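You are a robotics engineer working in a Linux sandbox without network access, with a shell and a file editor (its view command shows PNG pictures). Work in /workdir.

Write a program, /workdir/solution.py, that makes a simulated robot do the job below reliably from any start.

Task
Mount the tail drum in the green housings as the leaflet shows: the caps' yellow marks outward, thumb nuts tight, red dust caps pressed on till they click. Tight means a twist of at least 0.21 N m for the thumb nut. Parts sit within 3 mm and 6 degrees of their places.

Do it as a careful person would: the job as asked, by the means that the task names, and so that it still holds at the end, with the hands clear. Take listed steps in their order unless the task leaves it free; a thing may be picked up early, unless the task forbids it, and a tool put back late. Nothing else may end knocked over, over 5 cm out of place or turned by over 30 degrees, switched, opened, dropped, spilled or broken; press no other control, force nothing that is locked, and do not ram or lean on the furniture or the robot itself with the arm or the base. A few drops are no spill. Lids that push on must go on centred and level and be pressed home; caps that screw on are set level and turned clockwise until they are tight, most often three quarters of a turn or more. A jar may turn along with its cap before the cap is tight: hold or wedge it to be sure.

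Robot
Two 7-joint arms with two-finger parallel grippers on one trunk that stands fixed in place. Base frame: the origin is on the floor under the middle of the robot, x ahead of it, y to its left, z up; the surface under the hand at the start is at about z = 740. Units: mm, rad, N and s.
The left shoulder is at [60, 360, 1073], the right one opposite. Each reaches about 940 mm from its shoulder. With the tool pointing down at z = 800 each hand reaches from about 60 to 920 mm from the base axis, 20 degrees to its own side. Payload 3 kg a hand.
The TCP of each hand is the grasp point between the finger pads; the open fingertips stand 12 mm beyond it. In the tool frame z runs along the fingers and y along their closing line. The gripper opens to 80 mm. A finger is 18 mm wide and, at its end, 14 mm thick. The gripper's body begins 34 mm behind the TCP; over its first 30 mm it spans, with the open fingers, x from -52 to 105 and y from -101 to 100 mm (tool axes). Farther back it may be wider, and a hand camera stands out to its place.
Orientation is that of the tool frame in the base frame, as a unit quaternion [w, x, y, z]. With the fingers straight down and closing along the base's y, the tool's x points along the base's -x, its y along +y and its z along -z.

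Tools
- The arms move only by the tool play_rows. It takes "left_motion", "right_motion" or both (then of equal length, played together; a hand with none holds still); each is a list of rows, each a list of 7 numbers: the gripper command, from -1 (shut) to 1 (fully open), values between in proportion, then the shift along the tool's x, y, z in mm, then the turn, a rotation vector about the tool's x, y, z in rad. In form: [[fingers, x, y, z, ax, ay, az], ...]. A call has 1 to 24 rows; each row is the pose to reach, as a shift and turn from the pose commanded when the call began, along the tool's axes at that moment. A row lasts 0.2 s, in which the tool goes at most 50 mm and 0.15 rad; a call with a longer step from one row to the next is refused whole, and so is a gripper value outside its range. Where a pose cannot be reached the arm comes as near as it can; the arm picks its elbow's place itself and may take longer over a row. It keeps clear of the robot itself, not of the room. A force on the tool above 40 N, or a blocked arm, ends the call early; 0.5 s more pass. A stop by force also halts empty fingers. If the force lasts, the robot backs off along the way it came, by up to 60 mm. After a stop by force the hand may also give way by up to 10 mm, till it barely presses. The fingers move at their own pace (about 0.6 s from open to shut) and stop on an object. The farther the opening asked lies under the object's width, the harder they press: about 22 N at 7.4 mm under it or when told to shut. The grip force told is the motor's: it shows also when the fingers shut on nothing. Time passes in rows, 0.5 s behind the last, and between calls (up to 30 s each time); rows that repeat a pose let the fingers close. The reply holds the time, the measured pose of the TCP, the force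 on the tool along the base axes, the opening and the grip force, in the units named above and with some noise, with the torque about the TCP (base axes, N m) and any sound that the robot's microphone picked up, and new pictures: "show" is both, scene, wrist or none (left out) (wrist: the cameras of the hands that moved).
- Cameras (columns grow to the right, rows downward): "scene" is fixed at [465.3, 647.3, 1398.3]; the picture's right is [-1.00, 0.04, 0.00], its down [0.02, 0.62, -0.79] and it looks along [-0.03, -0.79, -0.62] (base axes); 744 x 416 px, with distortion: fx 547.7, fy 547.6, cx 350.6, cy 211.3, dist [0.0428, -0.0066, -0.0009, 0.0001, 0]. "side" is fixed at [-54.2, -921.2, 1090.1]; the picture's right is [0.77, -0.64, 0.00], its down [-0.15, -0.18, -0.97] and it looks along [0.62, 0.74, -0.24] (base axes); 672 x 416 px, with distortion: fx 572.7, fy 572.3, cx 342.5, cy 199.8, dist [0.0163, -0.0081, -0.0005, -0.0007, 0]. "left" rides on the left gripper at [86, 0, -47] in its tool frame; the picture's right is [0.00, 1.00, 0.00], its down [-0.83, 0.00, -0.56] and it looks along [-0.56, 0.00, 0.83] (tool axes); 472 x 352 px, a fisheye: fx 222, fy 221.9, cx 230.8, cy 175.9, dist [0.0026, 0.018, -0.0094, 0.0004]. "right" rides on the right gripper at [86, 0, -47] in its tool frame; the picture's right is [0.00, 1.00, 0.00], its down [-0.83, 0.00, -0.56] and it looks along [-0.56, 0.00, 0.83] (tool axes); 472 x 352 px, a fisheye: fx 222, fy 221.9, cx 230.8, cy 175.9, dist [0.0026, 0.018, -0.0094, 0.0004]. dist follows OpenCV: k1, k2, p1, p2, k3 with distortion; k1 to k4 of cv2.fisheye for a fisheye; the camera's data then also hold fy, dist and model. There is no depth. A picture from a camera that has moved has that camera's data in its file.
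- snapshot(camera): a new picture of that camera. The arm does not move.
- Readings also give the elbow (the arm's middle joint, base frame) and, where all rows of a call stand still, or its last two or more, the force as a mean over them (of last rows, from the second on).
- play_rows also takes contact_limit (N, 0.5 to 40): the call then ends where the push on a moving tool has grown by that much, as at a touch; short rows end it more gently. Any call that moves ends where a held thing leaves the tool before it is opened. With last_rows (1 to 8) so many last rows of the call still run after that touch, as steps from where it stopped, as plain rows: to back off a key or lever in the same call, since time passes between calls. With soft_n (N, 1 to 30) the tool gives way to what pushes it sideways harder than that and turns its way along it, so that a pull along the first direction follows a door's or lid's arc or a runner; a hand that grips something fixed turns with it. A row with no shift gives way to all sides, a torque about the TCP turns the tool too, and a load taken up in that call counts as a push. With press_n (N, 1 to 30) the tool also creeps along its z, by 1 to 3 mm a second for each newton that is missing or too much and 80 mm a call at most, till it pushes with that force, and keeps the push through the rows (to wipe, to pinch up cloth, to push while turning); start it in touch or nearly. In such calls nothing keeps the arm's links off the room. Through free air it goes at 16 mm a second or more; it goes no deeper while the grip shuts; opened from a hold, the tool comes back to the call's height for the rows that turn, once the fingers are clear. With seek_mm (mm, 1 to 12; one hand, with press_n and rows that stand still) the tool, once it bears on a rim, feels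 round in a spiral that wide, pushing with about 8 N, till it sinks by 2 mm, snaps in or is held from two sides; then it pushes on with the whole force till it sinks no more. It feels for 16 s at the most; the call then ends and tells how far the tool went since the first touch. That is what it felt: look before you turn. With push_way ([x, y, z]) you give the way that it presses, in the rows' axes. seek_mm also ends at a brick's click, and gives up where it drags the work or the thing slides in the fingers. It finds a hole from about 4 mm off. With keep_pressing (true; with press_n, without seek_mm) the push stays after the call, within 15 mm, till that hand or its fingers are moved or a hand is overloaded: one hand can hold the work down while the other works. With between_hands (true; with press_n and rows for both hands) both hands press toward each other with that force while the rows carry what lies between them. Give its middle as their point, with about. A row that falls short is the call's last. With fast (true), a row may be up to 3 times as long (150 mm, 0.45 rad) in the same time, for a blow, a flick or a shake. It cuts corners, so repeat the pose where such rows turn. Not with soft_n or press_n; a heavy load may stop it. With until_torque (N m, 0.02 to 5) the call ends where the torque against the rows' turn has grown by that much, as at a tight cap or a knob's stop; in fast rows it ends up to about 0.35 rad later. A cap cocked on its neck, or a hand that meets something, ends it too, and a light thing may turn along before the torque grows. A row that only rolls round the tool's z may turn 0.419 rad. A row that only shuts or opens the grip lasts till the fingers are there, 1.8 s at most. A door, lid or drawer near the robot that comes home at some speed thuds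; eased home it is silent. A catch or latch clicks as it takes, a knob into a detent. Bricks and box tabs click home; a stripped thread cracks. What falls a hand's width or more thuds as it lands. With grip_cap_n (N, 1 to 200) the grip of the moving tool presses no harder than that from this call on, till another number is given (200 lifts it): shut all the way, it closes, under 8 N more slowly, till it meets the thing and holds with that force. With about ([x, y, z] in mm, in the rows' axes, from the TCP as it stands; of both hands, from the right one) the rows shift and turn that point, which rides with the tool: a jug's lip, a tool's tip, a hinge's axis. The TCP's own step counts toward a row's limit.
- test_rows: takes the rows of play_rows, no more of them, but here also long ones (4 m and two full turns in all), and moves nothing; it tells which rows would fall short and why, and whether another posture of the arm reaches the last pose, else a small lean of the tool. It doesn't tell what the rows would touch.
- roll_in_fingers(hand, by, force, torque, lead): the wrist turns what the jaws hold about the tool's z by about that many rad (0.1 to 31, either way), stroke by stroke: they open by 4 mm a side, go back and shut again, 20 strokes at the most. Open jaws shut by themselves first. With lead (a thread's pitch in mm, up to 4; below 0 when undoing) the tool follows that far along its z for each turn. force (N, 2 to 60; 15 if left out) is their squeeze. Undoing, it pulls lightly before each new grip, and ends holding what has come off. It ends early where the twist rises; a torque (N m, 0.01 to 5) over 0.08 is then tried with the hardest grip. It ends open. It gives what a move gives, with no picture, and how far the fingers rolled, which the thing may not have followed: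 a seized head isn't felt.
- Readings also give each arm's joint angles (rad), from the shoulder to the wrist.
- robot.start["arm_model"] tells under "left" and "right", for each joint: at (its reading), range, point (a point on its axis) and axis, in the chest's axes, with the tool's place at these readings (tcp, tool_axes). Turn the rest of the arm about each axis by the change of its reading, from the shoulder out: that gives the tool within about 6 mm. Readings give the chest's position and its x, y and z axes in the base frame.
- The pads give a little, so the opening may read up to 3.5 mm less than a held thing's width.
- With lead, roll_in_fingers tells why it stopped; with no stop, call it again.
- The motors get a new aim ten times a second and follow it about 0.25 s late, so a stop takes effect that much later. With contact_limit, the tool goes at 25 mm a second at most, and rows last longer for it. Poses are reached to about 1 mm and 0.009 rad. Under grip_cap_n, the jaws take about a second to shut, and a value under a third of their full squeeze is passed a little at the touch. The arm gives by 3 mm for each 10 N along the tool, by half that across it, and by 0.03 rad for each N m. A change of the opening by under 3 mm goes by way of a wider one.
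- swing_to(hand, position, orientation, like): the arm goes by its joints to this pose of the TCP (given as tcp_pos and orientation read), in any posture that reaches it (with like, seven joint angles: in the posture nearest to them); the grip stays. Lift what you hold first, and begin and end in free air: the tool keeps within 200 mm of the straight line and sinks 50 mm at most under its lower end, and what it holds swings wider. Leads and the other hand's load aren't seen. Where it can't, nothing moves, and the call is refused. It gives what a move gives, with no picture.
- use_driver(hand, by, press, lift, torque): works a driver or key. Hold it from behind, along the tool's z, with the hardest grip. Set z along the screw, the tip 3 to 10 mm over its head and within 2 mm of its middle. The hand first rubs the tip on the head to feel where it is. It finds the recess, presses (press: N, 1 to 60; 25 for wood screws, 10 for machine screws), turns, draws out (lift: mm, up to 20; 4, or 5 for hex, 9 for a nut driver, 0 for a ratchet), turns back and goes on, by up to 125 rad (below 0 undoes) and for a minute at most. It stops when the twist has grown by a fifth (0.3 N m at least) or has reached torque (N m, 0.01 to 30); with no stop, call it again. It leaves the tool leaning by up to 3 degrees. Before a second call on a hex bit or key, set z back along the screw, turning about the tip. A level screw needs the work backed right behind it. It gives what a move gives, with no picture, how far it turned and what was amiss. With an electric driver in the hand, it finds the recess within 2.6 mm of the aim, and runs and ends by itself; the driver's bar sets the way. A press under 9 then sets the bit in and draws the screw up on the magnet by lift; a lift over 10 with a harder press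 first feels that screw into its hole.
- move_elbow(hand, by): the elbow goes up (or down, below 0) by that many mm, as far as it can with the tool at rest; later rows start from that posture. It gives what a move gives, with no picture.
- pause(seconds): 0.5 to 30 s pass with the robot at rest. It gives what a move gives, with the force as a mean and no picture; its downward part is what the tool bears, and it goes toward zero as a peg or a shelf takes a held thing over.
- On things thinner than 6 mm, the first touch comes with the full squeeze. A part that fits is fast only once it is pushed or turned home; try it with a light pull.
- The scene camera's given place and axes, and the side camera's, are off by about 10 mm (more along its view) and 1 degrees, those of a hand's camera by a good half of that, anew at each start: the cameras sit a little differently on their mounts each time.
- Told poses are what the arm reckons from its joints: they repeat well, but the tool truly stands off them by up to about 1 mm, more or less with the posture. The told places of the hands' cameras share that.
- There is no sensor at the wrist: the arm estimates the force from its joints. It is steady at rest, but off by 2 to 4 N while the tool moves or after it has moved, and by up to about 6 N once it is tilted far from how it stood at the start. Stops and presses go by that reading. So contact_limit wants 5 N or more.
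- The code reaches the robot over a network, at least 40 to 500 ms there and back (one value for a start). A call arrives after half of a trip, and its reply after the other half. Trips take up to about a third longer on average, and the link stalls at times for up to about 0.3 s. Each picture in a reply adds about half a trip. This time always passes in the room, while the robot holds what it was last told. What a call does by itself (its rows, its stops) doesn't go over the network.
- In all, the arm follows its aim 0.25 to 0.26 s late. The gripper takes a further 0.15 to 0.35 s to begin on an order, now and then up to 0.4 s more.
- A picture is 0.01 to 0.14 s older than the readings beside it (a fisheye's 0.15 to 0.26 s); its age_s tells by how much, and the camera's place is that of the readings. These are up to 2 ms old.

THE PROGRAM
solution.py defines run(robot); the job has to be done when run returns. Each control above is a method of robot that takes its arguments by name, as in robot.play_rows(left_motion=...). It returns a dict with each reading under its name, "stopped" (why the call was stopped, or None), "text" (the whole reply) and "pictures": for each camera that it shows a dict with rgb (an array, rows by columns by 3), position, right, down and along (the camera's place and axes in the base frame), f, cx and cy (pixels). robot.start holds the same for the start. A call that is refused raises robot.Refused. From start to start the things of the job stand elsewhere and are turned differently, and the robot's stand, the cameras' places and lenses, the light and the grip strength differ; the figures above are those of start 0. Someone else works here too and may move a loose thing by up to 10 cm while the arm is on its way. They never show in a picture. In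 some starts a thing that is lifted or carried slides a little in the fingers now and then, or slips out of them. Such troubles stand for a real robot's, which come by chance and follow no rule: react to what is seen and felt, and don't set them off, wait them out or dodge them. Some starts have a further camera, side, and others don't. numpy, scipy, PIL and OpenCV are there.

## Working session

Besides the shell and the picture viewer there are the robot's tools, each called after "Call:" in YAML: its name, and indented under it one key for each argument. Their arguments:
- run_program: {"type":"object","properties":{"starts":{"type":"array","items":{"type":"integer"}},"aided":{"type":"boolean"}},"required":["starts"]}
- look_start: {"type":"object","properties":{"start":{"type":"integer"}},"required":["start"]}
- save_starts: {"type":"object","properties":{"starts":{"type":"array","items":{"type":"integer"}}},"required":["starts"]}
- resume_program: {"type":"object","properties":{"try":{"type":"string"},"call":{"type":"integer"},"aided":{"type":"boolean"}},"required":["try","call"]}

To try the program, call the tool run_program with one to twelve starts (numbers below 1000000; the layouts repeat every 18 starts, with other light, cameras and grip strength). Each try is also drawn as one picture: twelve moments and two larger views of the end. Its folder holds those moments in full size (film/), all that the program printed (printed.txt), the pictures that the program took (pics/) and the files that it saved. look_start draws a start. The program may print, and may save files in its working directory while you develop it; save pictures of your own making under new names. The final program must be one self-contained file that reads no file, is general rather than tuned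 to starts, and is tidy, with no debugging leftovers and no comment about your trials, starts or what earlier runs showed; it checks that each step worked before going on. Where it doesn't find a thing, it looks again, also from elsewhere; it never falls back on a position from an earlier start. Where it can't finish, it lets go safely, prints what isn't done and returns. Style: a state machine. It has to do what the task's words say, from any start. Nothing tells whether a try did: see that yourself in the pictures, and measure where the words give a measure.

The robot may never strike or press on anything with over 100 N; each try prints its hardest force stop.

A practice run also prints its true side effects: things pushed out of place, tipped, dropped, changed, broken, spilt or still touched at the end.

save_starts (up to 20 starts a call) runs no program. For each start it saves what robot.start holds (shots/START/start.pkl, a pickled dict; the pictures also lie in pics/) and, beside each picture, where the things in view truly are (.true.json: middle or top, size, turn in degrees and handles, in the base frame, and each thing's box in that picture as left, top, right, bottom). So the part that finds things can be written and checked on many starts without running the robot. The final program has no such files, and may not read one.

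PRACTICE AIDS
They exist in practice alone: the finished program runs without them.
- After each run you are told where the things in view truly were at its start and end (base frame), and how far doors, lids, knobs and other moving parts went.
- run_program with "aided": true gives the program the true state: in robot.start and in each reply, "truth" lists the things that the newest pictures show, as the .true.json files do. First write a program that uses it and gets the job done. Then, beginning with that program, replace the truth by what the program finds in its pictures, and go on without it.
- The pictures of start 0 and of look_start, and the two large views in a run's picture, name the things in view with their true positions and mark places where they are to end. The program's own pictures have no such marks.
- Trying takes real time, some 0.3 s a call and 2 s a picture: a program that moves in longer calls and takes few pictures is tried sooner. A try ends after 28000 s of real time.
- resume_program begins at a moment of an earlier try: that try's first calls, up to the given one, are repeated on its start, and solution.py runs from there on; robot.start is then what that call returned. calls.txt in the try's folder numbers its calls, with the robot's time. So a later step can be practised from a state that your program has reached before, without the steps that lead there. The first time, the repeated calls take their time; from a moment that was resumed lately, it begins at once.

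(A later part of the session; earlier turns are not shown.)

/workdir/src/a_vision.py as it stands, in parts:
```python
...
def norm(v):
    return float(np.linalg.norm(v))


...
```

```bash
cd /workdir && ls -la . src v runs && cat base0.py && cat src/a_vision.py
```

```text
.:
total 76
drwxr-xr-x  8 agent agent 4096 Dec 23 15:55 .
drwxr-xr-x 22 root  root  4096 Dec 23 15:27 ..
-rw-r--r--  1 agent agent 4112 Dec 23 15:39 ba0.py
-rw-r--r--  1 agent agent 2183 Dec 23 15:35 base0.py
-rw-r--r--  1 agent agent 3800 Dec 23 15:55 cal1.py
-rw-r--r--  1 agent agent  655 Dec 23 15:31 lay.py
-rw-r--r--  1 agent agent 1447 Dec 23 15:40 m1.py
-rw-r--r--  1 agent agent 1107 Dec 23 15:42 m2.py
-rw-r--r--  1 agent agent  744 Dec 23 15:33 mont.py
drwxr-xr-x  2 agent agent 4096 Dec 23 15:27 pics
drwxr-xr-x 23 agent agent 4096 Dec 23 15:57 runs
drwxr-xr-x 20 agent agent 4096 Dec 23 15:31 shots
-rw-r--r--  1 agent agent  345 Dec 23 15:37 showlog.py
-rw-r--r--  1 agent agent 3547 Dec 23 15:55 solution.py
drwxr-xr-x  2 agent agent 4096 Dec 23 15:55 src
drwxr-xr-x  3 agent agent 4096 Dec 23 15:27 start0
drwxr-xr-x  2 agent agent 4096 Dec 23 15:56 v
-rw-r--r--  1 agent agent 1747 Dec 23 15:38 vis0.py

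runs:
total 92
drwxr-xr-x 23 agent agent 4096 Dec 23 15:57 .
drwxr-xr-x  8 agent agent 4096 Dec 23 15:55 ..
drwxr-xr-x  4 agent agent 4096 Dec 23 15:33 002_start0
drwxr-xr-x  4 agent agent 4096 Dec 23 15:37 003_start0
drwxr-xr-x  4 agent agent 4096 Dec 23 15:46 004_start0
drwxr-xr-x  4 agent agent 4096 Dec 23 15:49 005_start0
drwxr-xr-x  4 agent agent 4096 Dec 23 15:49 005_start1
drwxr-xr-x  4 agent agent 4096 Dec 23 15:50 005_start2
drwxr-xr-x  4 agent agent 4096 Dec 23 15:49 005_start3
drwxr-xr-x  4 agent agent 4096 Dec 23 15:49 005_start4
drwxr-xr-x  4 agent agent 4096 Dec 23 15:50 005_start5
drwxr-xr-x  4 agent agent 4096 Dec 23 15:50 005_start6
drwxr-xr-x  4 agent agent 4096 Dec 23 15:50 005_start7
drwxr-xr-x  4 agent agent 4096 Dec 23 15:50 005_start8
drwxr-xr-x  4 agent agent 4096 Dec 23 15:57 006_start10
drwxr-xr-x  4 agent agent 4096 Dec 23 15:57 006_start11
drwxr-xr-x  4 agent agent 4096 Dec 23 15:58 006_start12
drwxr-xr-x  4 agent agent 4096 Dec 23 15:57 006_start13
drwxr-xr-x  4 agent agent 4096 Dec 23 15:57 006_start14
drwxr-xr-x  4 agent agent 4096 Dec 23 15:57 006_start15
drwxr-xr-x  4 agent agent 4096 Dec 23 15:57 006_start16
drwxr-xr-x  4 agent agent 4096 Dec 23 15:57 006_start17
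drwxr-xr-x  4 agent agent 4096 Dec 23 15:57 006_start9

src:
total 16
drwxr-xr-x 2 agent agent 4096 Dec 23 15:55 .
drwxr-xr-x 8 agent agent 4096 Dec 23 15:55 ..
-rw-r--r-- 1 agent agent 4894 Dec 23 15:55 a_vision.py

v:
total 28708
drwxr-xr-x 2 agent agent     4096 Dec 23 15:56 .
drwxr-xr-x 8 agent agent     4096 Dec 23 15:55 ..
-rw-r--r-- 1 agent agent  3293818 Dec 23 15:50 a.png
-rw-r--r-- 1 agent agent  2577533 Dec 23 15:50 b.png
-rw-r--r-- 1 agent agent     1789 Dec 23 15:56 cal.pkl
-rw-r--r-- 1 agent agent  2993464 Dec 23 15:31 scenes0.png
-rw-r--r-- 1 agent agent  3046421 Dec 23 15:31 scenes1.png
-rw-r--r-- 1 agent agent  2976940 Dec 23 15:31 scenes2.png
-rw-r--r-- 1 agent agent 14484195 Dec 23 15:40 views0.pkl
import numpy as np, pickle
from scipy.spatial.transform import Rotation as Rot
np.set_printoptions(precision=2,suppress=True,linewidth=160)
def R_of(q): return Rot.from_quat([q[1],q[2],q[3],q[0]]).as_matrix()
def q_of(R):
    q=Rot.from_matrix(R).as_quat(); return [q[3],q[0],q[1],q[2]]
DOWN=np.diag([-1.,1,-1])
def rz(a): return Rot.from_rotvec([0,0,a]).as_matrix()
def ry(a): return Rot.from_rotvec([0,a,0]).as_matrix()
def rx(a): return Rot.from_rotvec([a,0,0]).as_matrix()
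D=np.pi/180
class B:
    def __init__(s,robot):
        s.r=robot; s.last=robot.start; s.n=0; s.log=[]
        s.cmd={h:s.pose(h) for h in('left','right')}
        s.g={h:1.0 for h in('left','right')}
    def pose(s,h): return np.array(s.last[h+'_tcp_pos']),R_of(s.last[h+'_orientation'])
    def go(s,h,p,R=None,g=None,v=40,quiet=False,**k):
        if g is not None: s.g[h]=g
        g=s.g[h]
        p0,R0=s.cmd[h]
        if R is None: R=R0
        p=np.array(p,float)
        d=R0.T@(p-p0); w=Rot.from_matrix(R0.T@R).as_rotvec()
        n=int(max(np.linalg.norm(d)/v,np.linalg.norm(w)/.13))+1
        if n>24:
            s.go(h,(p+p0)/2,R0@Rot.from_rotvec(w/2).as_matrix(),g,v,True,**k); return s.go(h,p,R,g,v,quiet,**k)
        rows=[[g,*(d*i/n),*(w*i/n)] for i in range(1,n+1)]
        rows=[[float(x) for x in r] for r in rows]
        s.last=s.r.play_rows(**{h+'_motion':rows},**k)
        s.cmd[h]=(p,R)
        pm,Rm=s.pose(h)
        if not quiet: print(h,'t',s.last['time_s'],'cmd',p,'err',pm-p,'rot',Rot.from_matrix(Rm@R.T).as_rotvec()/D,'F',s.last[h+'_ft_force'],'w',s.last[h+'_gripper_width'],s.last[h+'_grip_force'],s.last['stopped'])
        extra=[l for l in s.last['text'].split('\n') if not l.startswith(('left_','right_','time_s','chest','left joints','right joints'))]
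        if extra: print('   >>',extra)
        if s.last['stopped'] or np.linalg.norm(pm-p)>5: s.cmd[h]=(pm,Rm)
        return s.last
    def snap(s,c,tag=''):
        r=s.r.snapshot(camera=c)
        s.log.append(dict(cam=c,tag=tag,pic=r['pictures'][c],last={k:v for k,v in s.last.items() if k not in('pictures',)},truth=r.get('truth')))
        return r
    def save(s): pickle.dump(s.log,open('log.pkl','wb'))
"""Mounts the conveyor tail drum in its housings with two arms and the hand cameras."""
import itertools
from dataclasses import dataclass, field

import cv2
import numpy as np
from scipy import ndimage
from scipy.optimize import least_squares
from scipy.spatial.transform import Rotation

DEG = np.pi / 180
EX, EY, EZ = np.eye(3)
HANDS = ("left", "right")
BENCH = 740.0


# ---------------------------------------------------------------- geometry

def unit(v):
    v = np.asarray(v, float)
    return v / (np.linalg.norm(v, axis=-1, keepdims=True) + 1e-12)


def norm(v):
    return float(np.linalg.norm(v))


def turn(rotvec):
    return cv2.Rodrigues(np.asarray(rotvec, float))[0]


def rotvec_of(matrix):
    return Rotation.from_matrix(matrix).as_rotvec()


def wrap(angle):
    return (angle + np.pi) % (2 * np.pi) - np.pi


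def heading(v):
    return float(np.arctan2(v[1], v[0]))


def level(angle):
    return np.array([np.cos(angle), np.sin(angle), 0.0])


def turn_between(a, b):
    """The smallest rotation that takes direction a to direction b."""
    axis = np.cross(a, b)
    return turn(unit(axis) * np.arctan2(norm(axis), np.dot(a, b)))


class Pose:
    """A rigid placement: rotation R and position p."""

    def __init__(self, p=(0, 0, 0), R=np.eye(3)):
        self.p, self.R = np.array(p, float), np.array(R, float)

    def __matmul__(self, other):
        return Pose(self.p + self.R @ other.p, self.R @ other.R)

    def __call__(self, points):
        return np.asarray(points, float) @ self.R.T + self.p

    @property
    def inv(self):
        return Pose(-self.R.T @ self.p, self.R.T)

    @property
    def axis(self):
        return self.R[:, 2]

    def shifted(self, by):
        return Pose(self.p + by, self.R)

    def nudged(self, step):
        """Shifted by step[:3] and turned by step[3:] about its own origin (outer axes)."""
        return Pose(self.p + step[:3], turn(step[3:]) @ self.R)

    @staticmethod
    def along(p, axis):
        """The pose with its z along the axis and its x level."""
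        z = unit(axis)
        x = unit(np.cross(EZ, z)) if abs(z[2]) < 0.99 else unit(np.cross(EY, z))
        return Pose(p, np.column_stack([x, np.cross(z, x), z]))


# ---------------------------------------------------------------- pictures

class View:
    """A fisheye picture of a hand camera, with the camera's told and corrected pose."""

    def __init__(self, picture, hand, mount_error, opening=80.0):
        self.hand, self.opening = hand, opening
        self.rgb = np.asarray(picture["rgb"], np.float32)
        u, _, vt = np.linalg.svd(np.array([picture[k] for k in ("right", "down", "along")]).T)
        self.told = Pose(picture["position"], u @ vt)
        self.pose = self.told @ mount_error
        self.focal = np.array([picture["f"], picture["fy"]])
        self.centre = np.array([picture["cx"], picture["cy"]])
        self.dist = np.array(picture["dist"], float)

    def _stretch(self, angle):
        a, k = angle * angle, self.dist
        return 1 + a * (k[0] + a * (k[1] + a * (k[2] + a * k[3])))

    def project(self, points):
        q = (np.asarray(points, float) - self.pose.p) @ self.pose.R
        radius = np.hypot(q[..., 0], q[..., 1]) + 1e-9
        angle = np.minimum(np.arctan2(radius, q[..., 2]), 1.45)
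        return q[..., :2] * (angle * self._stretch(angle) / radius)[..., None] * self.focal + self.centre

    def rays(self, pixels):
        """Unit rays in the camera's own axes."""
        m = (np.asarray(pixels, float) - self.centre) / self.focal
        radius = np.linalg.norm(m, axis=-1) + 1e-12
        angle = radius
        for _ in range(5):
            angle = radius / self._stretch(angle)
        return np.concatenate([m * (np.sin(angle) / radius)[..., None], np.cos(angle)[..., None]], -1)

    def inside(self, pixels, margin=3):
        rows, columns = self.rgb.shape[:2]
        u, v = pixels[..., 0], pixels[..., 1]
        return ((u > margin) & (u < columns - 1 - margin) & (v > margin) & (v < rows - 1 - margin)
                & (np.hypot(u - self.centre[0], v - self.centre[1]) < 1.03 * self.focal[0] - margin))


def sample(image, pixels, how=cv2.INTER_LINEAR):
    """The image's values at pixel positions of any shape."""
    shape = pixels.shape[:-1]
    flat = pixels.reshape(-1, 2).astype(np.float32)
    width = 1024
    padded = np.zeros((-(-max(len(flat), 1) // width) * width, 2), np.float32)
    padded[:len(flat)] = flat
    values = cv2.remap(image, padded.reshape(-1, width, 2), None, how, borderMode=cv2.BORDER_REPLICATE)
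    return values.reshape(-1, *image.shape[2:])[:len(flat)].reshape(*shape, *image.shape[2:])


def on_plane(camera, rays, height):
    """Where rays (in the camera's axes) meet the level plane at this height."""
    way = rays @ camera.R.T
    return camera.p + way * ((height - camera.p[2]) / np.minimum(way[..., 2], -1e-3))[..., None]
```

```bash
cd /workdir && cat cal1.py && cat solution.py | tail -60 && cat lay.py && cat mont.py showlog.py
```

```text
import pickle,sys,time
exec(open('src/a_vision.py').read())
np.set_printoptions(precision=2,suppress=True,linewidth=170)
CELL=0.7
def grain(view,grid):
    px=view.project(grid); rgb=sample(view.rgb,px,cv2.INTER_CUBIC).clip(0)+1
    grey=rgb.sum(2)
    fine=cv2.GaussianBlur(grey,(0,0),1.0)/cv2.GaussianBlur(grey,(0,0),4)-1
    soft=cv2.GaussianBlur(rgb,(0,0),2)
    rg=soft[...,0]/soft[...,1]; gb=soft[...,1]/soft[...,2]
    ok=(rg>1.05)&(rg<1.8)&(gb>1.2)&(gb<2.6)&(np.abs(fine)<0.08)&view.inside(px)&(np.linalg.norm(grid-view.pose.p,axis=-1)<280)
    ok=cv2.erode(ok.astype(np.uint8),np.ones((7,7)))
    return fine*ok,ok
def match(views,centre,height,reach):
    n,H=520,16
    ax=(np.arange(n)-n/2)*CELL
    grid=np.stack([*np.meshgrid(centre[0]+ax,centre[1]+ax),np.full((n,n),height)],-1)
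    T=[grain(v,grid) for v in views]
    full=[cv2.boxFilter(t[1].astype(np.float32),-1,(2*H+1,2*H+1))>0.97 for t in T]
    tracks=[]
    for iy,ix in itertools.product(range(H+reach+1,n-H-reach-1,22),repeat=2):
        c=[k for k in range(len(views)) if full[k][iy,ix]]
        if len(c)<2: continue
        P=grid[iy,ix]
        ref=min(c,key=lambda k:norm(views[k].pose.p-P))
        tp=T[ref][0][iy-H:iy+H+1,ix-H:ix+H+1]
        o=[(ref,P)]
        for k in c:
            if k==ref: continue
            r=cv2.matchTemplate(T[k][0][iy-H-reach:iy+H+reach+1,ix-H-reach:ix+H+reach+1],tp,cv2.TM_CCOEFF_NORMED)
            _,m,_,(x,y)=cv2.minMaxLoc(r)
            if m<0.55 or min(x,y)==0 or max(x,y)==2*reach: continue
            gq=np.array([r[y,x+1]-r[y,x-1],r[y+1,x]-r[y-1,x]])/2
            hxy=(r[y+1,x+1]+r[y-1,x-1]-r[y+1,x-1]-r[y-1,x+1])/4
            Hs=np.array([[r[y,x+1]+r[y,x-1]-2*m,hxy],[hxy,r[y+1,x]+r[y-1,x]-2*m]])
            d=-np.linalg.lstsq(Hs,gq,rcond=None)[0]
            if np.abs(d).max()>1: continue
            o.append((k,P+CELL*np.array([x-reach+d[0],y-reach+d[1],0])))
        if len(o)>1: tracks.append([(k,views[k].rays(views[k].project(p))) for k,p in o])
    return tracks
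def solve(views,tracks,x0,zsig,free):
    pi=np.array([i for i,t in enumerate(tracks) for _ in t]); vi=np.array([k for t in tracks for k,_ in t]); rays=np.array([r for t in tracks for _,r in t])
    N=len(views); cnt=np.bincount(pi)
    def res(x):
        X=Pose(x[:3],turn(x[3:6]/100)); P=np.zeros((len(pi),2))
        for k,v in enumerate(views):
            cam=v.told@X
            if free: cam=cam.nudged(x[7+6*k:13+6*k]*[1,1,1,.01,.01,.01])
            P[vi==k]=on_plane(cam,rays[vi==k],BENCH+x[6])[:,:2]
        M=np.stack([np.bincount(pi,P[:,0])/cnt,np.bincount(pi,P[:,1])/cnt],1)
        return np.concatenate([((P-M[pi])/(0.15 if free else 0.4)).ravel(),x[:6]/[8,8,8,1.5,1.5,1.5],[x[6]/zsig],(x[7:].reshape(-1,6)/([.3]*3+[.15]*3)).ravel()])
    x=np.concatenate([x0[:7],np.zeros(6*N if free else 0)])
    s=least_squares(res,x,loss='soft_l1' if not free else 'cauchy',f_scale=1.5,max_nfev=30)
    r=res(s.x)[:2*len(pi)].reshape(-1,2)
    return s.x,np.bincount(vi,minlength=N),np.median(np.abs(r))
def calib(views,zsig):
    x=np.zeros(7); c=np.mean([v.told([0,0,0]) for v in views],0)
    c=[450,260*np.sign(c[1])]
    for reach,free in ((30,0),(8,0),(4,1)):
        tr=match(views,c,BENCH+x[6],reach); x,n,med=solve(views,tr,x,zsig,free)
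        for v in views: v.pose=v.told@Pose(x[:3],turn(x[3:6]/100))
    return x,n,med,tr
if __name__=='__main__':
  out={}
  for d in sys.argv[1:]:
    L=pickle.load(open(d+'/log.pkl','rb'))
    for h in HANDS:
        t=time.time()
        views=[View(l['pic'],h,Pose()) for l in L if l['cam']==h and l['tag']=='low']
        x,n,med,tr=calib(views,0.02); x2,_,_=solve(views,tr,x,10,1)
        print(d,h,x[:6],n,'%.2f'%med,'free z %.2f'%x2[6],x2[:3]-x[:3],'%.1fs'%(time.time()-t))
        out[d,h]=x[:6]
  pickle.dump(out,open('v/cal.pkl','wb'))
def q_of(R):
    q=Rot.from_matrix(R).as_quat(); return [q[3],q[0],q[1],q[2]]
DOWN=np.diag([-1.,1,-1])
def rz(a): return Rot.from_rotvec([0,0,a]).as_matrix()
def ry(a): return Rot.from_rotvec([0,a,0]).as_matrix()
def rx(a): return Rot.from_rotvec([a,0,0]).as_matrix()
D=np.pi/180
class B:
    def __init__(s,robot):
        s.r=robot; s.last=robot.start; s.n=0; s.log=[]
        s.cmd={h:s.pose(h) for h in('left','right')}
        s.g={h:1.0 for h in('left','right')}
    def pose(s,h): return np.array(s.last[h+'_tcp_pos']),R_of(s.last[h+'_orientation'])
    def go(s,h,p,R=None,g=None,v=40,quiet=False,**k):
        if g is not None: s.g[h]=g
        g=s.g[h]
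        p0,R0=s.cmd[h]
        if R is None: R=R0
        p=np.array(p,float)
        d=R0.T@(p-p0); w=Rot.from_matrix(R0.T@R).as_rotvec()
        n=int(max(np.linalg.norm(d)/v,np.linalg.norm(w)/.13))+1
        if n>24:
            s.go(h,(p+p0)/2,R0@Rot.from_rotvec(w/2).as_matrix(),g,v,True,**k); return s.go(h,p,R,g,v,quiet,**k)
        rows=[[g,*(d*i/n),*(w*i/n)] for i in range(1,n+1)]
        rows=[[float(x) for x in r] for r in rows]
        s.last=s.r.play_rows(**{h+'_motion':rows},**k)
        s.cmd[h]=(p,R)
        pm,Rm=s.pose(h)
        if not quiet: print(h,'t',s.last['time_s'],'cmd',p,'err',pm-p,'rot',Rot.from_matrix(Rm@R.T).as_rotvec()/D,'F',s.last[h+'_ft_force'],'w',s.last[h+'_gripper_width'],s.last[h+'_grip_force'],s.last['stopped'])
        extra=[l for l in s.last['text'].split('\n') if not l.startswith(('left_','right_','time_s','chest','left joints','right joints'))]
        if extra: print('   >>',extra)
        if s.last['stopped'] or np.linalg.norm(pm-p)>5: s.cmd[h]=(pm,Rm)
        return s.last
    def snap(s,c,tag=''):
        r=s.r.snapshot(camera=c)
        s.log.append(dict(cam=c,tag=tag,pic=r['pictures'][c],last={k:v for k,v in s.last.items() if k not in('pictures',)},truth=r.get('truth')))
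        return r
    def save(s): pickle.dump(s.log,open('log.pkl','wb'))
def both(b,T,tag,g=1):
    rows={}; n=1; info={}
    for h,(p,R) in T.items():
        p0,R0=b.cmd[h]; d=R0.T@(np.array(p,float)-p0); w=Rot.from_matrix(R0.T@R).as_rotvec()
        info[h]=(d,w); n=max(n,int(max(np.linalg.norm(d)/40,np.linalg.norm(w)/.13))+1)
    for h,(d,w) in info.items():
        rows[h+'_motion']=[[float(x) for x in [g,*(d*min(i,n)/n),*(w*min(i,n)/n)]] for i in range(1,min(n+2,24)+1)]
        b.cmd[h]=(np.array(T[h][0],float),T[h][1])
    r=b.last=b.r.play_rows(**rows,show='wrist' if tag else 'none')
    for h in T:
        e=b.pose(h)[0]-b.cmd[h][0]
        if np.linalg.norm(e)>2 or r['stopped']: print('short',h,tag,e,r['stopped'])
        if tag: b.log.append(dict(cam=h,tag=tag,pic=r['pictures'][h],last={k:v for k,v in r.items() if k!='pictures'},truth=r.get('truth')))
def run(robot):
    b=B(robot)
    T=ry(15*D)@DOWN
    for l,r in (([400,340,1010],[400,-100,1010]),([400,100,1010],[400,-340,1010]),([560,100,1010],[560,-340,1010]),([560,340,1010],[560,-100,1010])):
        both(b,{'left':(l,T),'right':(r,T)},'high')
    both(b,{'left':([450,260,920],DOWN),'right':([450,-260,920],DOWN)},'')
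    for yaw,tilt,z in ((50,0,885),(0,20,900),(-40,0,870),(-90,-15,900),(-130,0,885),(-170,15,875)):
        both(b,{'left':([450,260,z],rz(yaw*D)@ry(tilt*D)@DOWN),'right':([450,-260,z],rz(-yaw*D)@ry(tilt*D)@DOWN)},'low')
    b.save()
import json,glob,pickle
for i in range(18):
    th={}
    for f in glob.glob(f'shots/{i}/pics/*.true.json'):
        for t in json.load(open(f))['things']:
            th[(t['name'],tuple(t['centre']))]=t
    s=pickle.load(open(f'shots/{i}/start.pkl','rb'))
    print('start',i,len(th),s['left_tcp_pos'],s['right_tcp_pos'],s['chest position'],s['chest axes'][0],list(s['pictures']))
    d={}
    for k in sorted(th):
        t=th[k]; d.setdefault(k[0],[]).append('(%d,%d,%d y%d%s)'%(*t['centre'],t['yaw'],' t%d'%t['tilt'] if t['tilt'] else ''))
    print('   ','; '.join(n.split()[-1]+''.join(v) if 'cap' not in n else n+''.join(v) for n,v in d.items()))
import sys,cv2,numpy as np
def mont(files,out,cols=3,sc=1.0):
    ims=[cv2.imread(f) if isinstance(f,str) else f for f in files]
    if sc!=1: ims=[cv2.resize(i,None,fx=sc,fy=sc,interpolation=cv2.INTER_CUBIC if sc>1 else cv2.INTER_AREA) for i in ims]
    h=max(i.shape[0] for i in ims); w=max(i.shape[1] for i in ims)
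    rows=(len(ims)+cols-1)//cols
    M=np.zeros((rows*h,cols*w,3),np.uint8)
    for k,i in enumerate(ims):
        i=i.copy()
        if isinstance(files[k],str): cv2.putText(i,files[k].split('/')[-1][:-4],(3,14),0,0.5,(0,255,255),1)
        M[k//cols*h:k//cols*h+i.shape[0],k%cols*w:k%cols*w+i.shape[1]]=i
    cv2.imwrite(out,M)
if __name__=='__main__':
    mont(sys.argv[4:],sys.argv[1],int(sys.argv[2]),float(sys.argv[3]))
import sys,pickle,cv2,numpy as np
from mont import mont
L=pickle.load(open(sys.argv[1]+'/log.pkl','rb'))
idx=eval(sys.argv[2]); ims=[]
for i in idx:
    im=np.ascontiguousarray(L[i]['pic']['rgb'][:,:,::-1]); cv2.putText(im,f"{i} {L[i]['tag']}",(3,14),0,0.45,(0,255,255),1); ims.append(im)
mont(ims,'v/a.png',int(sys.argv[3]),float(sys.argv[4]))
```

```bash
cd /workdir && ls start0 start0/pics pics runs/003_start0 && cat shots/0/pics/*scene*.true.json | head -c 1500
```

```text
pics:

runs/003_start0:
calls.txt
film
film.png
log.pkl
pics
printed.txt
solution.py

start0:
pics

start0/pics:
000_left.json
000_left.png
000_right.json
000_right.png
000_scene.json
000_scene.png
000_side.json
000_side.png
{"time_s": 0.0, "things": [{"name": "tail drum", "centre": [415.0, -58.0, 786.0], "size": [76.0, 56.0, 56.0], "yaw": -93.0, "tilt": 0, "foot_top_z": [758.0, 814.0], "box": [365, 200, 399, 252]}, {"name": "drum shaft", "centre": [408.0, -218.0, 768.0], "size": [156.0, 16.0, 16.0], "yaw": -93.0, "tilt": 0, "foot_top_z": [760.0, 776.0], "box": [374, 155, 384, 201]}, {"name": "brass spacer", "centre": [476.0, 193.0, 753.0], "size": [25.0, 26.0, 26.0], "yaw": -19.0, "tilt": 0, "foot_top_z": [740.0, 766.0], "box": [340, 351, 362, 374]}, {"name": "ball bearing", "centre": [320.0, -119.0, 760.0], "size": [14.0, 40.0, 40.0], "yaw": 147.0, "tilt": 0, "foot_top_z": [740.0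, 780.0], "box": [423, 203, 438, 226]}, {"name": "end disc", "centre": [396.0, 107.0, 780.0], "size": [8.0, 46.0, 46.0], "yaw": -85.0, "tilt": 0, "foot_top_z": [757.0, 803.0], "box": [387, 289, 418, 313]}, {"name": "housing cap", "centre": [602.0, 172.0, 763.0], "size": [32.0, 116.0, 46.0], "yaw": 97.0, "tilt": 0, "foot_top_z": [740.0, 786.0], "box": [219, 334, 304, 372]}, {"name": "brass spacer", "centre": [603.0, -478.0, 753.0], "size": [25.0, 26.0, 26.0], "yaw": 124.0, "tilt": 0, "foot_top_z": [740.0, 766.0], "box": [280, 115, 295, 129]}, {"name": "ball bearing", "centre": [497.0, -475.0, 760.0], "size": [14.0, 40.0, 40.0], "yaw": -78.0, "tilt": 0, "foot_top_z": [740.0, 780.0], "box": [324, 111, 341, 128]}, {"name": "end disc", "centre": [383.0, -445.0, 780.0], "size": [8.0, 46.0, 46.0], "yaw": -77.0, "tilt": 0, "foo
```

View /workdir/start0/pics/000_scene.png

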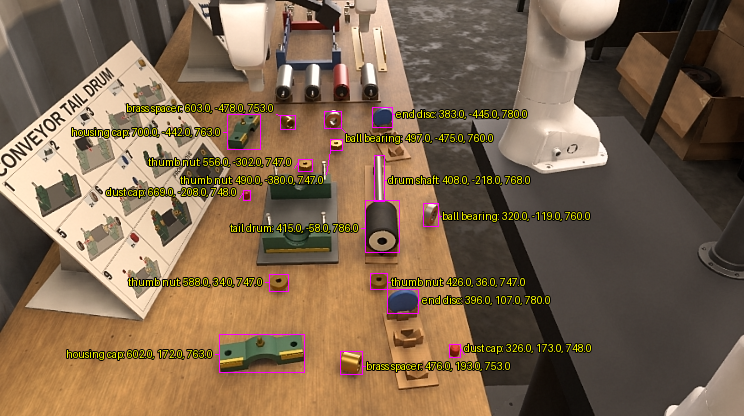

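```bash
cd /workdir && python showlog.py runs/005_start0 "[0,1,2,3,4,5,6,7]" 3 1.3
```

```text
(no output)
```

View /workdir/v/a.png

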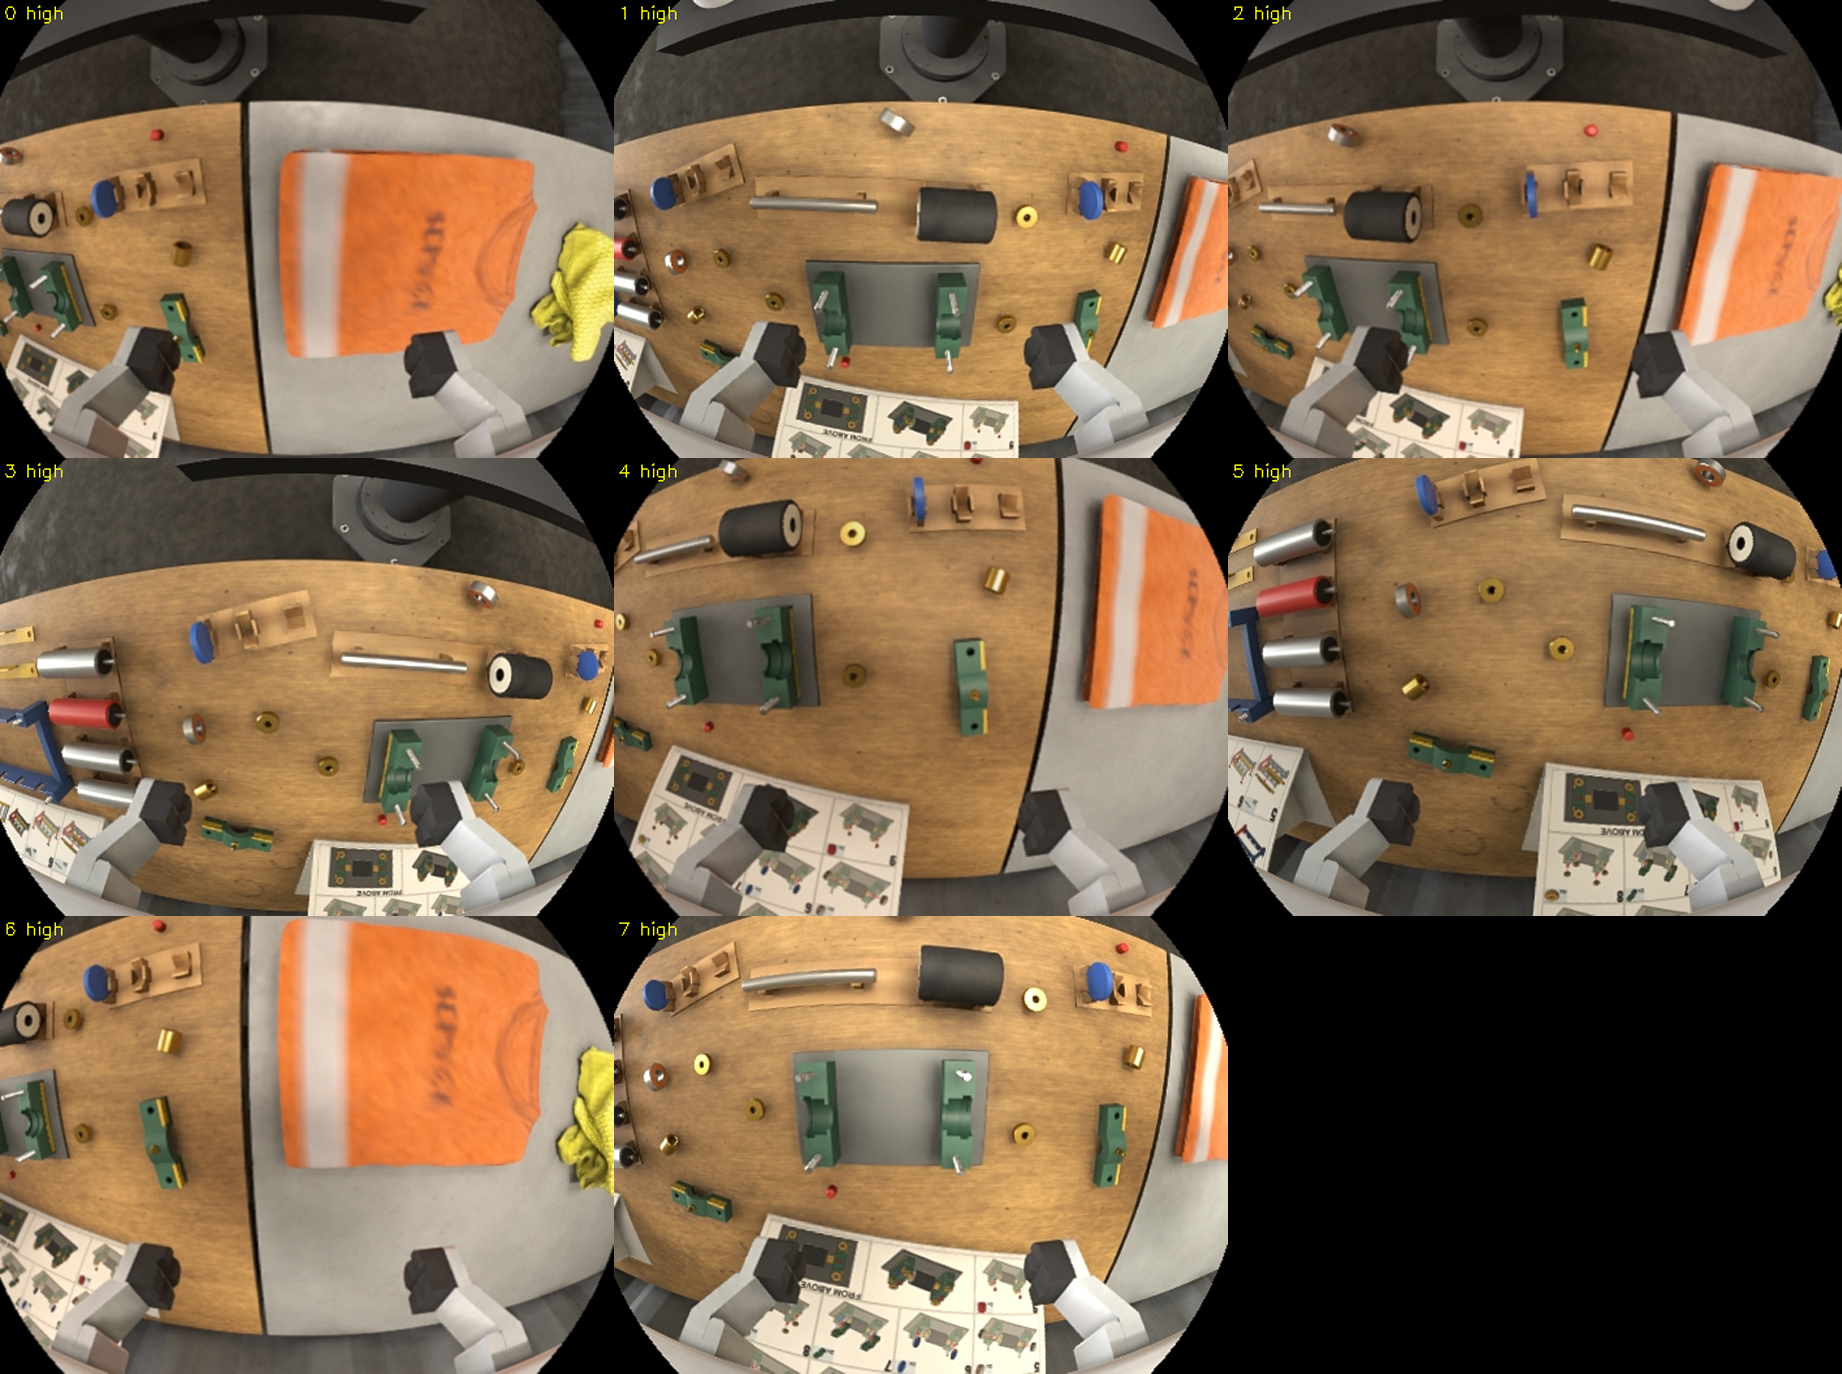

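```bash
cd /workdir && cat > lay2.py <<'EOF'
import pickle,glob,numpy as np
def truth(i):
    d=glob.glob(f'runs/00[56]_start{i}')[0]
    L=pickle.load(open(d+'/log.pkl','rb')); th={}
    for l in L:
        for t in l['truth']:
            if not any(k[0]==t['name'] and np.linalg.norm(np.array(k[1])-t['centre'])<6 for k in th): th[(t['name'],tuple(t['centre']))]=t
    return d,list(th.values())
if __name__=='__main__':
  T={}
  for i in range(18):
    d,th=truth(i); T[i]=th
    s=[t for t in th if t['name']=='drum shaft'][0]
    a=np.array([np.cos(np.radians(s['yaw'])),np.sin(np.radians(s['yaw'])),0]); a*=np.sign(a[1]); b=np.array([a[1],-a[0],0])
    c=np.array(s['centre'])+160*a
    o=[]
    for t in th:
        q=np.array(t['centre'])-c
        if abs(q@b)<95 and -160<q@a<190 and t is not s: o.append('%s(%d,%d z%d y%d)'%(t['name'].split()[-1] if 'cap' not in t['name'] else t['name'][:4],q@b,q@a,t['centre'][2],(t['yaw']-s['yaw']+90)%180-90))
    print(i,len(th),'V',c[:2].round(),s['yaw'],' '.join(o))
  pickle.dump(T,open('v/truth.pkl','wb'))
EOF
python lay2.py; cat m1.py m2.py vis0.py
```

```text
0 16 V [416. -58.] -93.0 drum(-1,0 z786 y0) bearing(-93,-65 z760 y60) disc(-28,163 z780 y8) nut(4,94 z747 y-83)
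1 16 V [594. 103.] -90.0 drum(64,131 z768 y72) disc(-58,86 z780 y-5)
2 16 V [452. 140.] -90.0 bearing(-77,-49 z760 y-45) disc(-47,98 z780 y-1) bearing(-85,-98 z760 y-17)
3 16 V [297. 167.] -82.0 nut(54,98 z747 y84)
4 16 V [400.  70.] -90.0 spacer(77,43 z753 y71) bearing(23,69 z760 y-84) disc(-39,86 z779 y-28) nut(-66,27 z747 y5)
5 16 V [380. 116.] -94.0 spacer(29,87 z753 y-25) bearing(75,0 z760 y82) disc(20,131 z780 y4)
6 16 V [346. 216.] -84.0 spacer(86,-2 z753 y-70) disc(41,111 z780 y-7) hous(-52,147 z763 y84)
7 16 V [381.  14.] -97.0 drum(0,0 z786 y0) disc(12,133 z780 y7) hous(28,87 z763 y8) dust(67,3 z748 y28)
8 16 V [417.  51.] -91.0 disc(-9,143 z780 y1) dust(31,74 z748 y18)
9 16 V [429.  88.] -91.0 disc(-20,78 z780 y9)
10 16 V [411. 145.] -94.0 drum(0,0 z786 y0) spacer(-51,174 z753 y48) disc(-16,80 z780 y-5) nut(-77,185 z747 y-60)
11 16 V [335.  -2.] -87.0 disc(22,75 z780 y-4)
12 16 V [344.  63.] -92.0 disc(11,132 z780 y2) nut(-64,114 z747 y73)
13 16 V [460. 111.] -85.0 drum(0,0 z786 y0) disc(14,130 z780 y-16)
14 16 V [366.  45.] -84.0 drum(0,0 z786 y0) bearing(66,185 z760 y56) disc(-8,95 z780 y-7) bearing(-87,-72 z760 y15) nut(-72,27 z747 y58)
15 16 V [304. 154.] -78.0 spacer(11,151 z753 y-20) disc(87,83 z780 y-15)
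16 16 V [380. 129.] -91.0 drum(0,0 z786 y0) disc(47,148 z780 y12) dust(89,-137 z748 y84)
17 16 V [531. 129.] -92.0 drum(0,0 z786 y0) spacer(32,121 z753 y-90) bearing(-92,0 z760 y-33) disc(-34,81 z780 y-3)
from vis0 import *
from mont import mont
views,xx=pickle.load(open('v/views0.pkl','rb'))
def grid(im,org,ex,ey,S,step=10,gam=0.6):
    im=(255*(im/255.)**gam).astype(np.uint8)[:,:,::-1].copy()
    h,w=im.shape[:2]
    for a in range(int(np.ceil(org[0]/step))*step,int(org[0]+w*S),step):
        x=int(round((a-org[0])/S)); cv2.line(im,(x,0),(x,8),(0,255,255),1); cv2.putText(im,str(a),(x+2,18),0,0.35,(0,255,255),1)
    for a in range(int(np.ceil(org[1]/step))*step,int(org[1]+h*S),step):
        y=int(round((a-org[1])/S)); cv2.line(im,(0,y),(8,y),(0,255,255),1); cv2.putText(im,str(a),(10,y+4),0,0.35,(0,255,255),1)
    return im
if __name__=='__main__':
    # plane sweep for housing top
    for ids,org in (([0,1,2,3,4,5,6,7,8],[500,-55]),([9,10,11,12,13],[495,-215])):
        sc=[]
        for z in np.arange(775,795,0.5):
            E=[]
            for i in ids:
                o,uv=views[i].ortho([*org,z],[.4,0,0],[0,.4,0],320,110)
                g=np.log(o.astype(np.float32).sum(2)+20); g=cv2.GaussianBlur(g,(0,0),1)
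                E.append(np.minimum(np.hypot(cv2.Sobel(g,-1,1,0),cv2.Sobel(g,-1,0,1)),0.6))
            sc.append((np.var(np.mean(E,0)),z))
        print(sorted(sc)[::-1][:4])
    z=max(sc)[1]
    ims=[]
    for i,org in ((7,[490,-55]),(2,[490,-55]),(9,[485,-215]),(13,[485,-215])):
        o,uv=views[i].ortho([*org,z],[.1,0,0],[0,.1,0],1450,520)
        ims.append(grid(o,org,0,0,.1))
    mont(ims,'v/a.png',1,1)
from m1 import *
def face(i,c,yaw,half,size=36,S=.1):
    a=np.array([np.cos(yaw*D),np.sin(yaw*D),0]); c=np.array(c,float)
    if a@(views[i].p-c)<0: a=-a
    u=np.cross([0,0,1],a); w=np.array([0,0,-1.])
    o,uv=views[i].ortho(c+a*half-size*u-size*w,S*u,S*w,int(2*size/S),int(2*size/S))
    return grid(o,[-size,-size],0,0,S,5)
def side(i,c,size=30,S=.1,up=0):
    c=np.array(c,float); a=views[i].p-c; a[2]=0; a/=np.linalg.norm(a)
    u=np.cross([0,0,1],a); w=np.array([0,0,-1.])
    o,uv=views[i].ortho(c-size*u-size*w,S*u,S*w,int(2*size/S),int(2*size/S))
    return grid(o,[-size,-size],0,0,S,5)
def top(i,c,size=30,S=.1):
    c=np.array(c,float)
    o,uv=views[i].ortho(c-[size,size,0],[S,0,0],[0,S,0],int(2*size/S),int(2*size/S))
    return grid(o,[-size,-size],0,0,S,5)
if __name__=='__main__':
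  ims=[face(27,[415,-58,786],-93,38,30),face(27,[320,-119,760],147,7,30),face(23,[320,-119,760],147,7,30),
     face(17,[476,193,753],-19,12.5,30),face(15,[476,193,753],-19,12.5,30),top(28,[412,-140,768]),
     side(15,[588,34,740]),top(22,[588,34,755]),side(2,[605.8,-205,810])]
  mont(ims,'v/a.png',3,1)
import numpy as np, cv2, pickle
from scipy.spatial.transform import Rotation as Rot
from scipy.optimize import least_squares
from base0 import R_of,rz,ry,rx,D,DOWN
np.set_printoptions(precision=3,suppress=True,linewidth=170)
def rv(w): return cv2.Rodrigues(np.asarray(w,float))[0]
class View:
    def __init__(s,pic):
        s.pic=pic; s.rgb=pic['rgb']
        s.p0=np.array(pic['position'],float)
        R=np.array([pic['right'],pic['down'],pic['along']],float).T
        u,_,vt=np.linalg.svd(R); s.R0=u@vt
        s.p,s.R=s.p0,s.R0
        s.f=np.array([pic['f'],pic['fy']]); s.c=np.array([pic['cx'],pic['cy']]); s.k=np.array(pic['dist'])
    def correct(s,x):
        s.p=s.p0+s.R0@x[:3]; s.R=s.R0@rv(x[3:6]); return s
    def projc(s,q):
        r=np.hypot(q[...,0],q[...,1])+1e-9; th=np.arctan2(r,q[...,2]); t2=th*th; k=s.k
        td=th*(1+t2*(k[0]+t2*(k[1]+t2*(k[2]+t2*k[3]))))
        return q[...,:2]*(td/r)[...,None]*s.f+s.c
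    def proj(s,P): return s.projc((np.asarray(P,float)-s.p)@s.R)
    def rayc(s,uv):
        m=(np.asarray(uv,float)-s.c)/s.f; td=np.linalg.norm(m,axis=-1)+1e-12; th=td.copy(); k=s.k
        for _ in range(6):
            t2=th*th; th=td/(1+t2*(k[0]+t2*(k[1]+t2*(k[2]+t2*k[3]))))
        return np.concatenate([m*(np.sin(th)/td)[...,None],np.cos(th)[...,None]],-1)
    def ray(s,uv): return s.rayc(uv)@s.R.T
    def hit(s,uv,z):
        d=s.ray(uv); return s.p+d*((z-s.p[2])/d[...,2])[...,None]
    def ortho(s,org,ex,ey,nx,ny,img=None):
        gx,gy=np.meshgrid(np.arange(nx),np.arange(ny))
        P=np.asarray(org)+gx[...,None]*np.asarray(ex)+gy[...,None]*np.asarray(ey)
        uv=s.proj(P).astype(np.float32)
        return cv2.remap(s.rgb if img is None else img,uv[...,0],uv[...,1],cv2.INTER_CUBIC),uv
```

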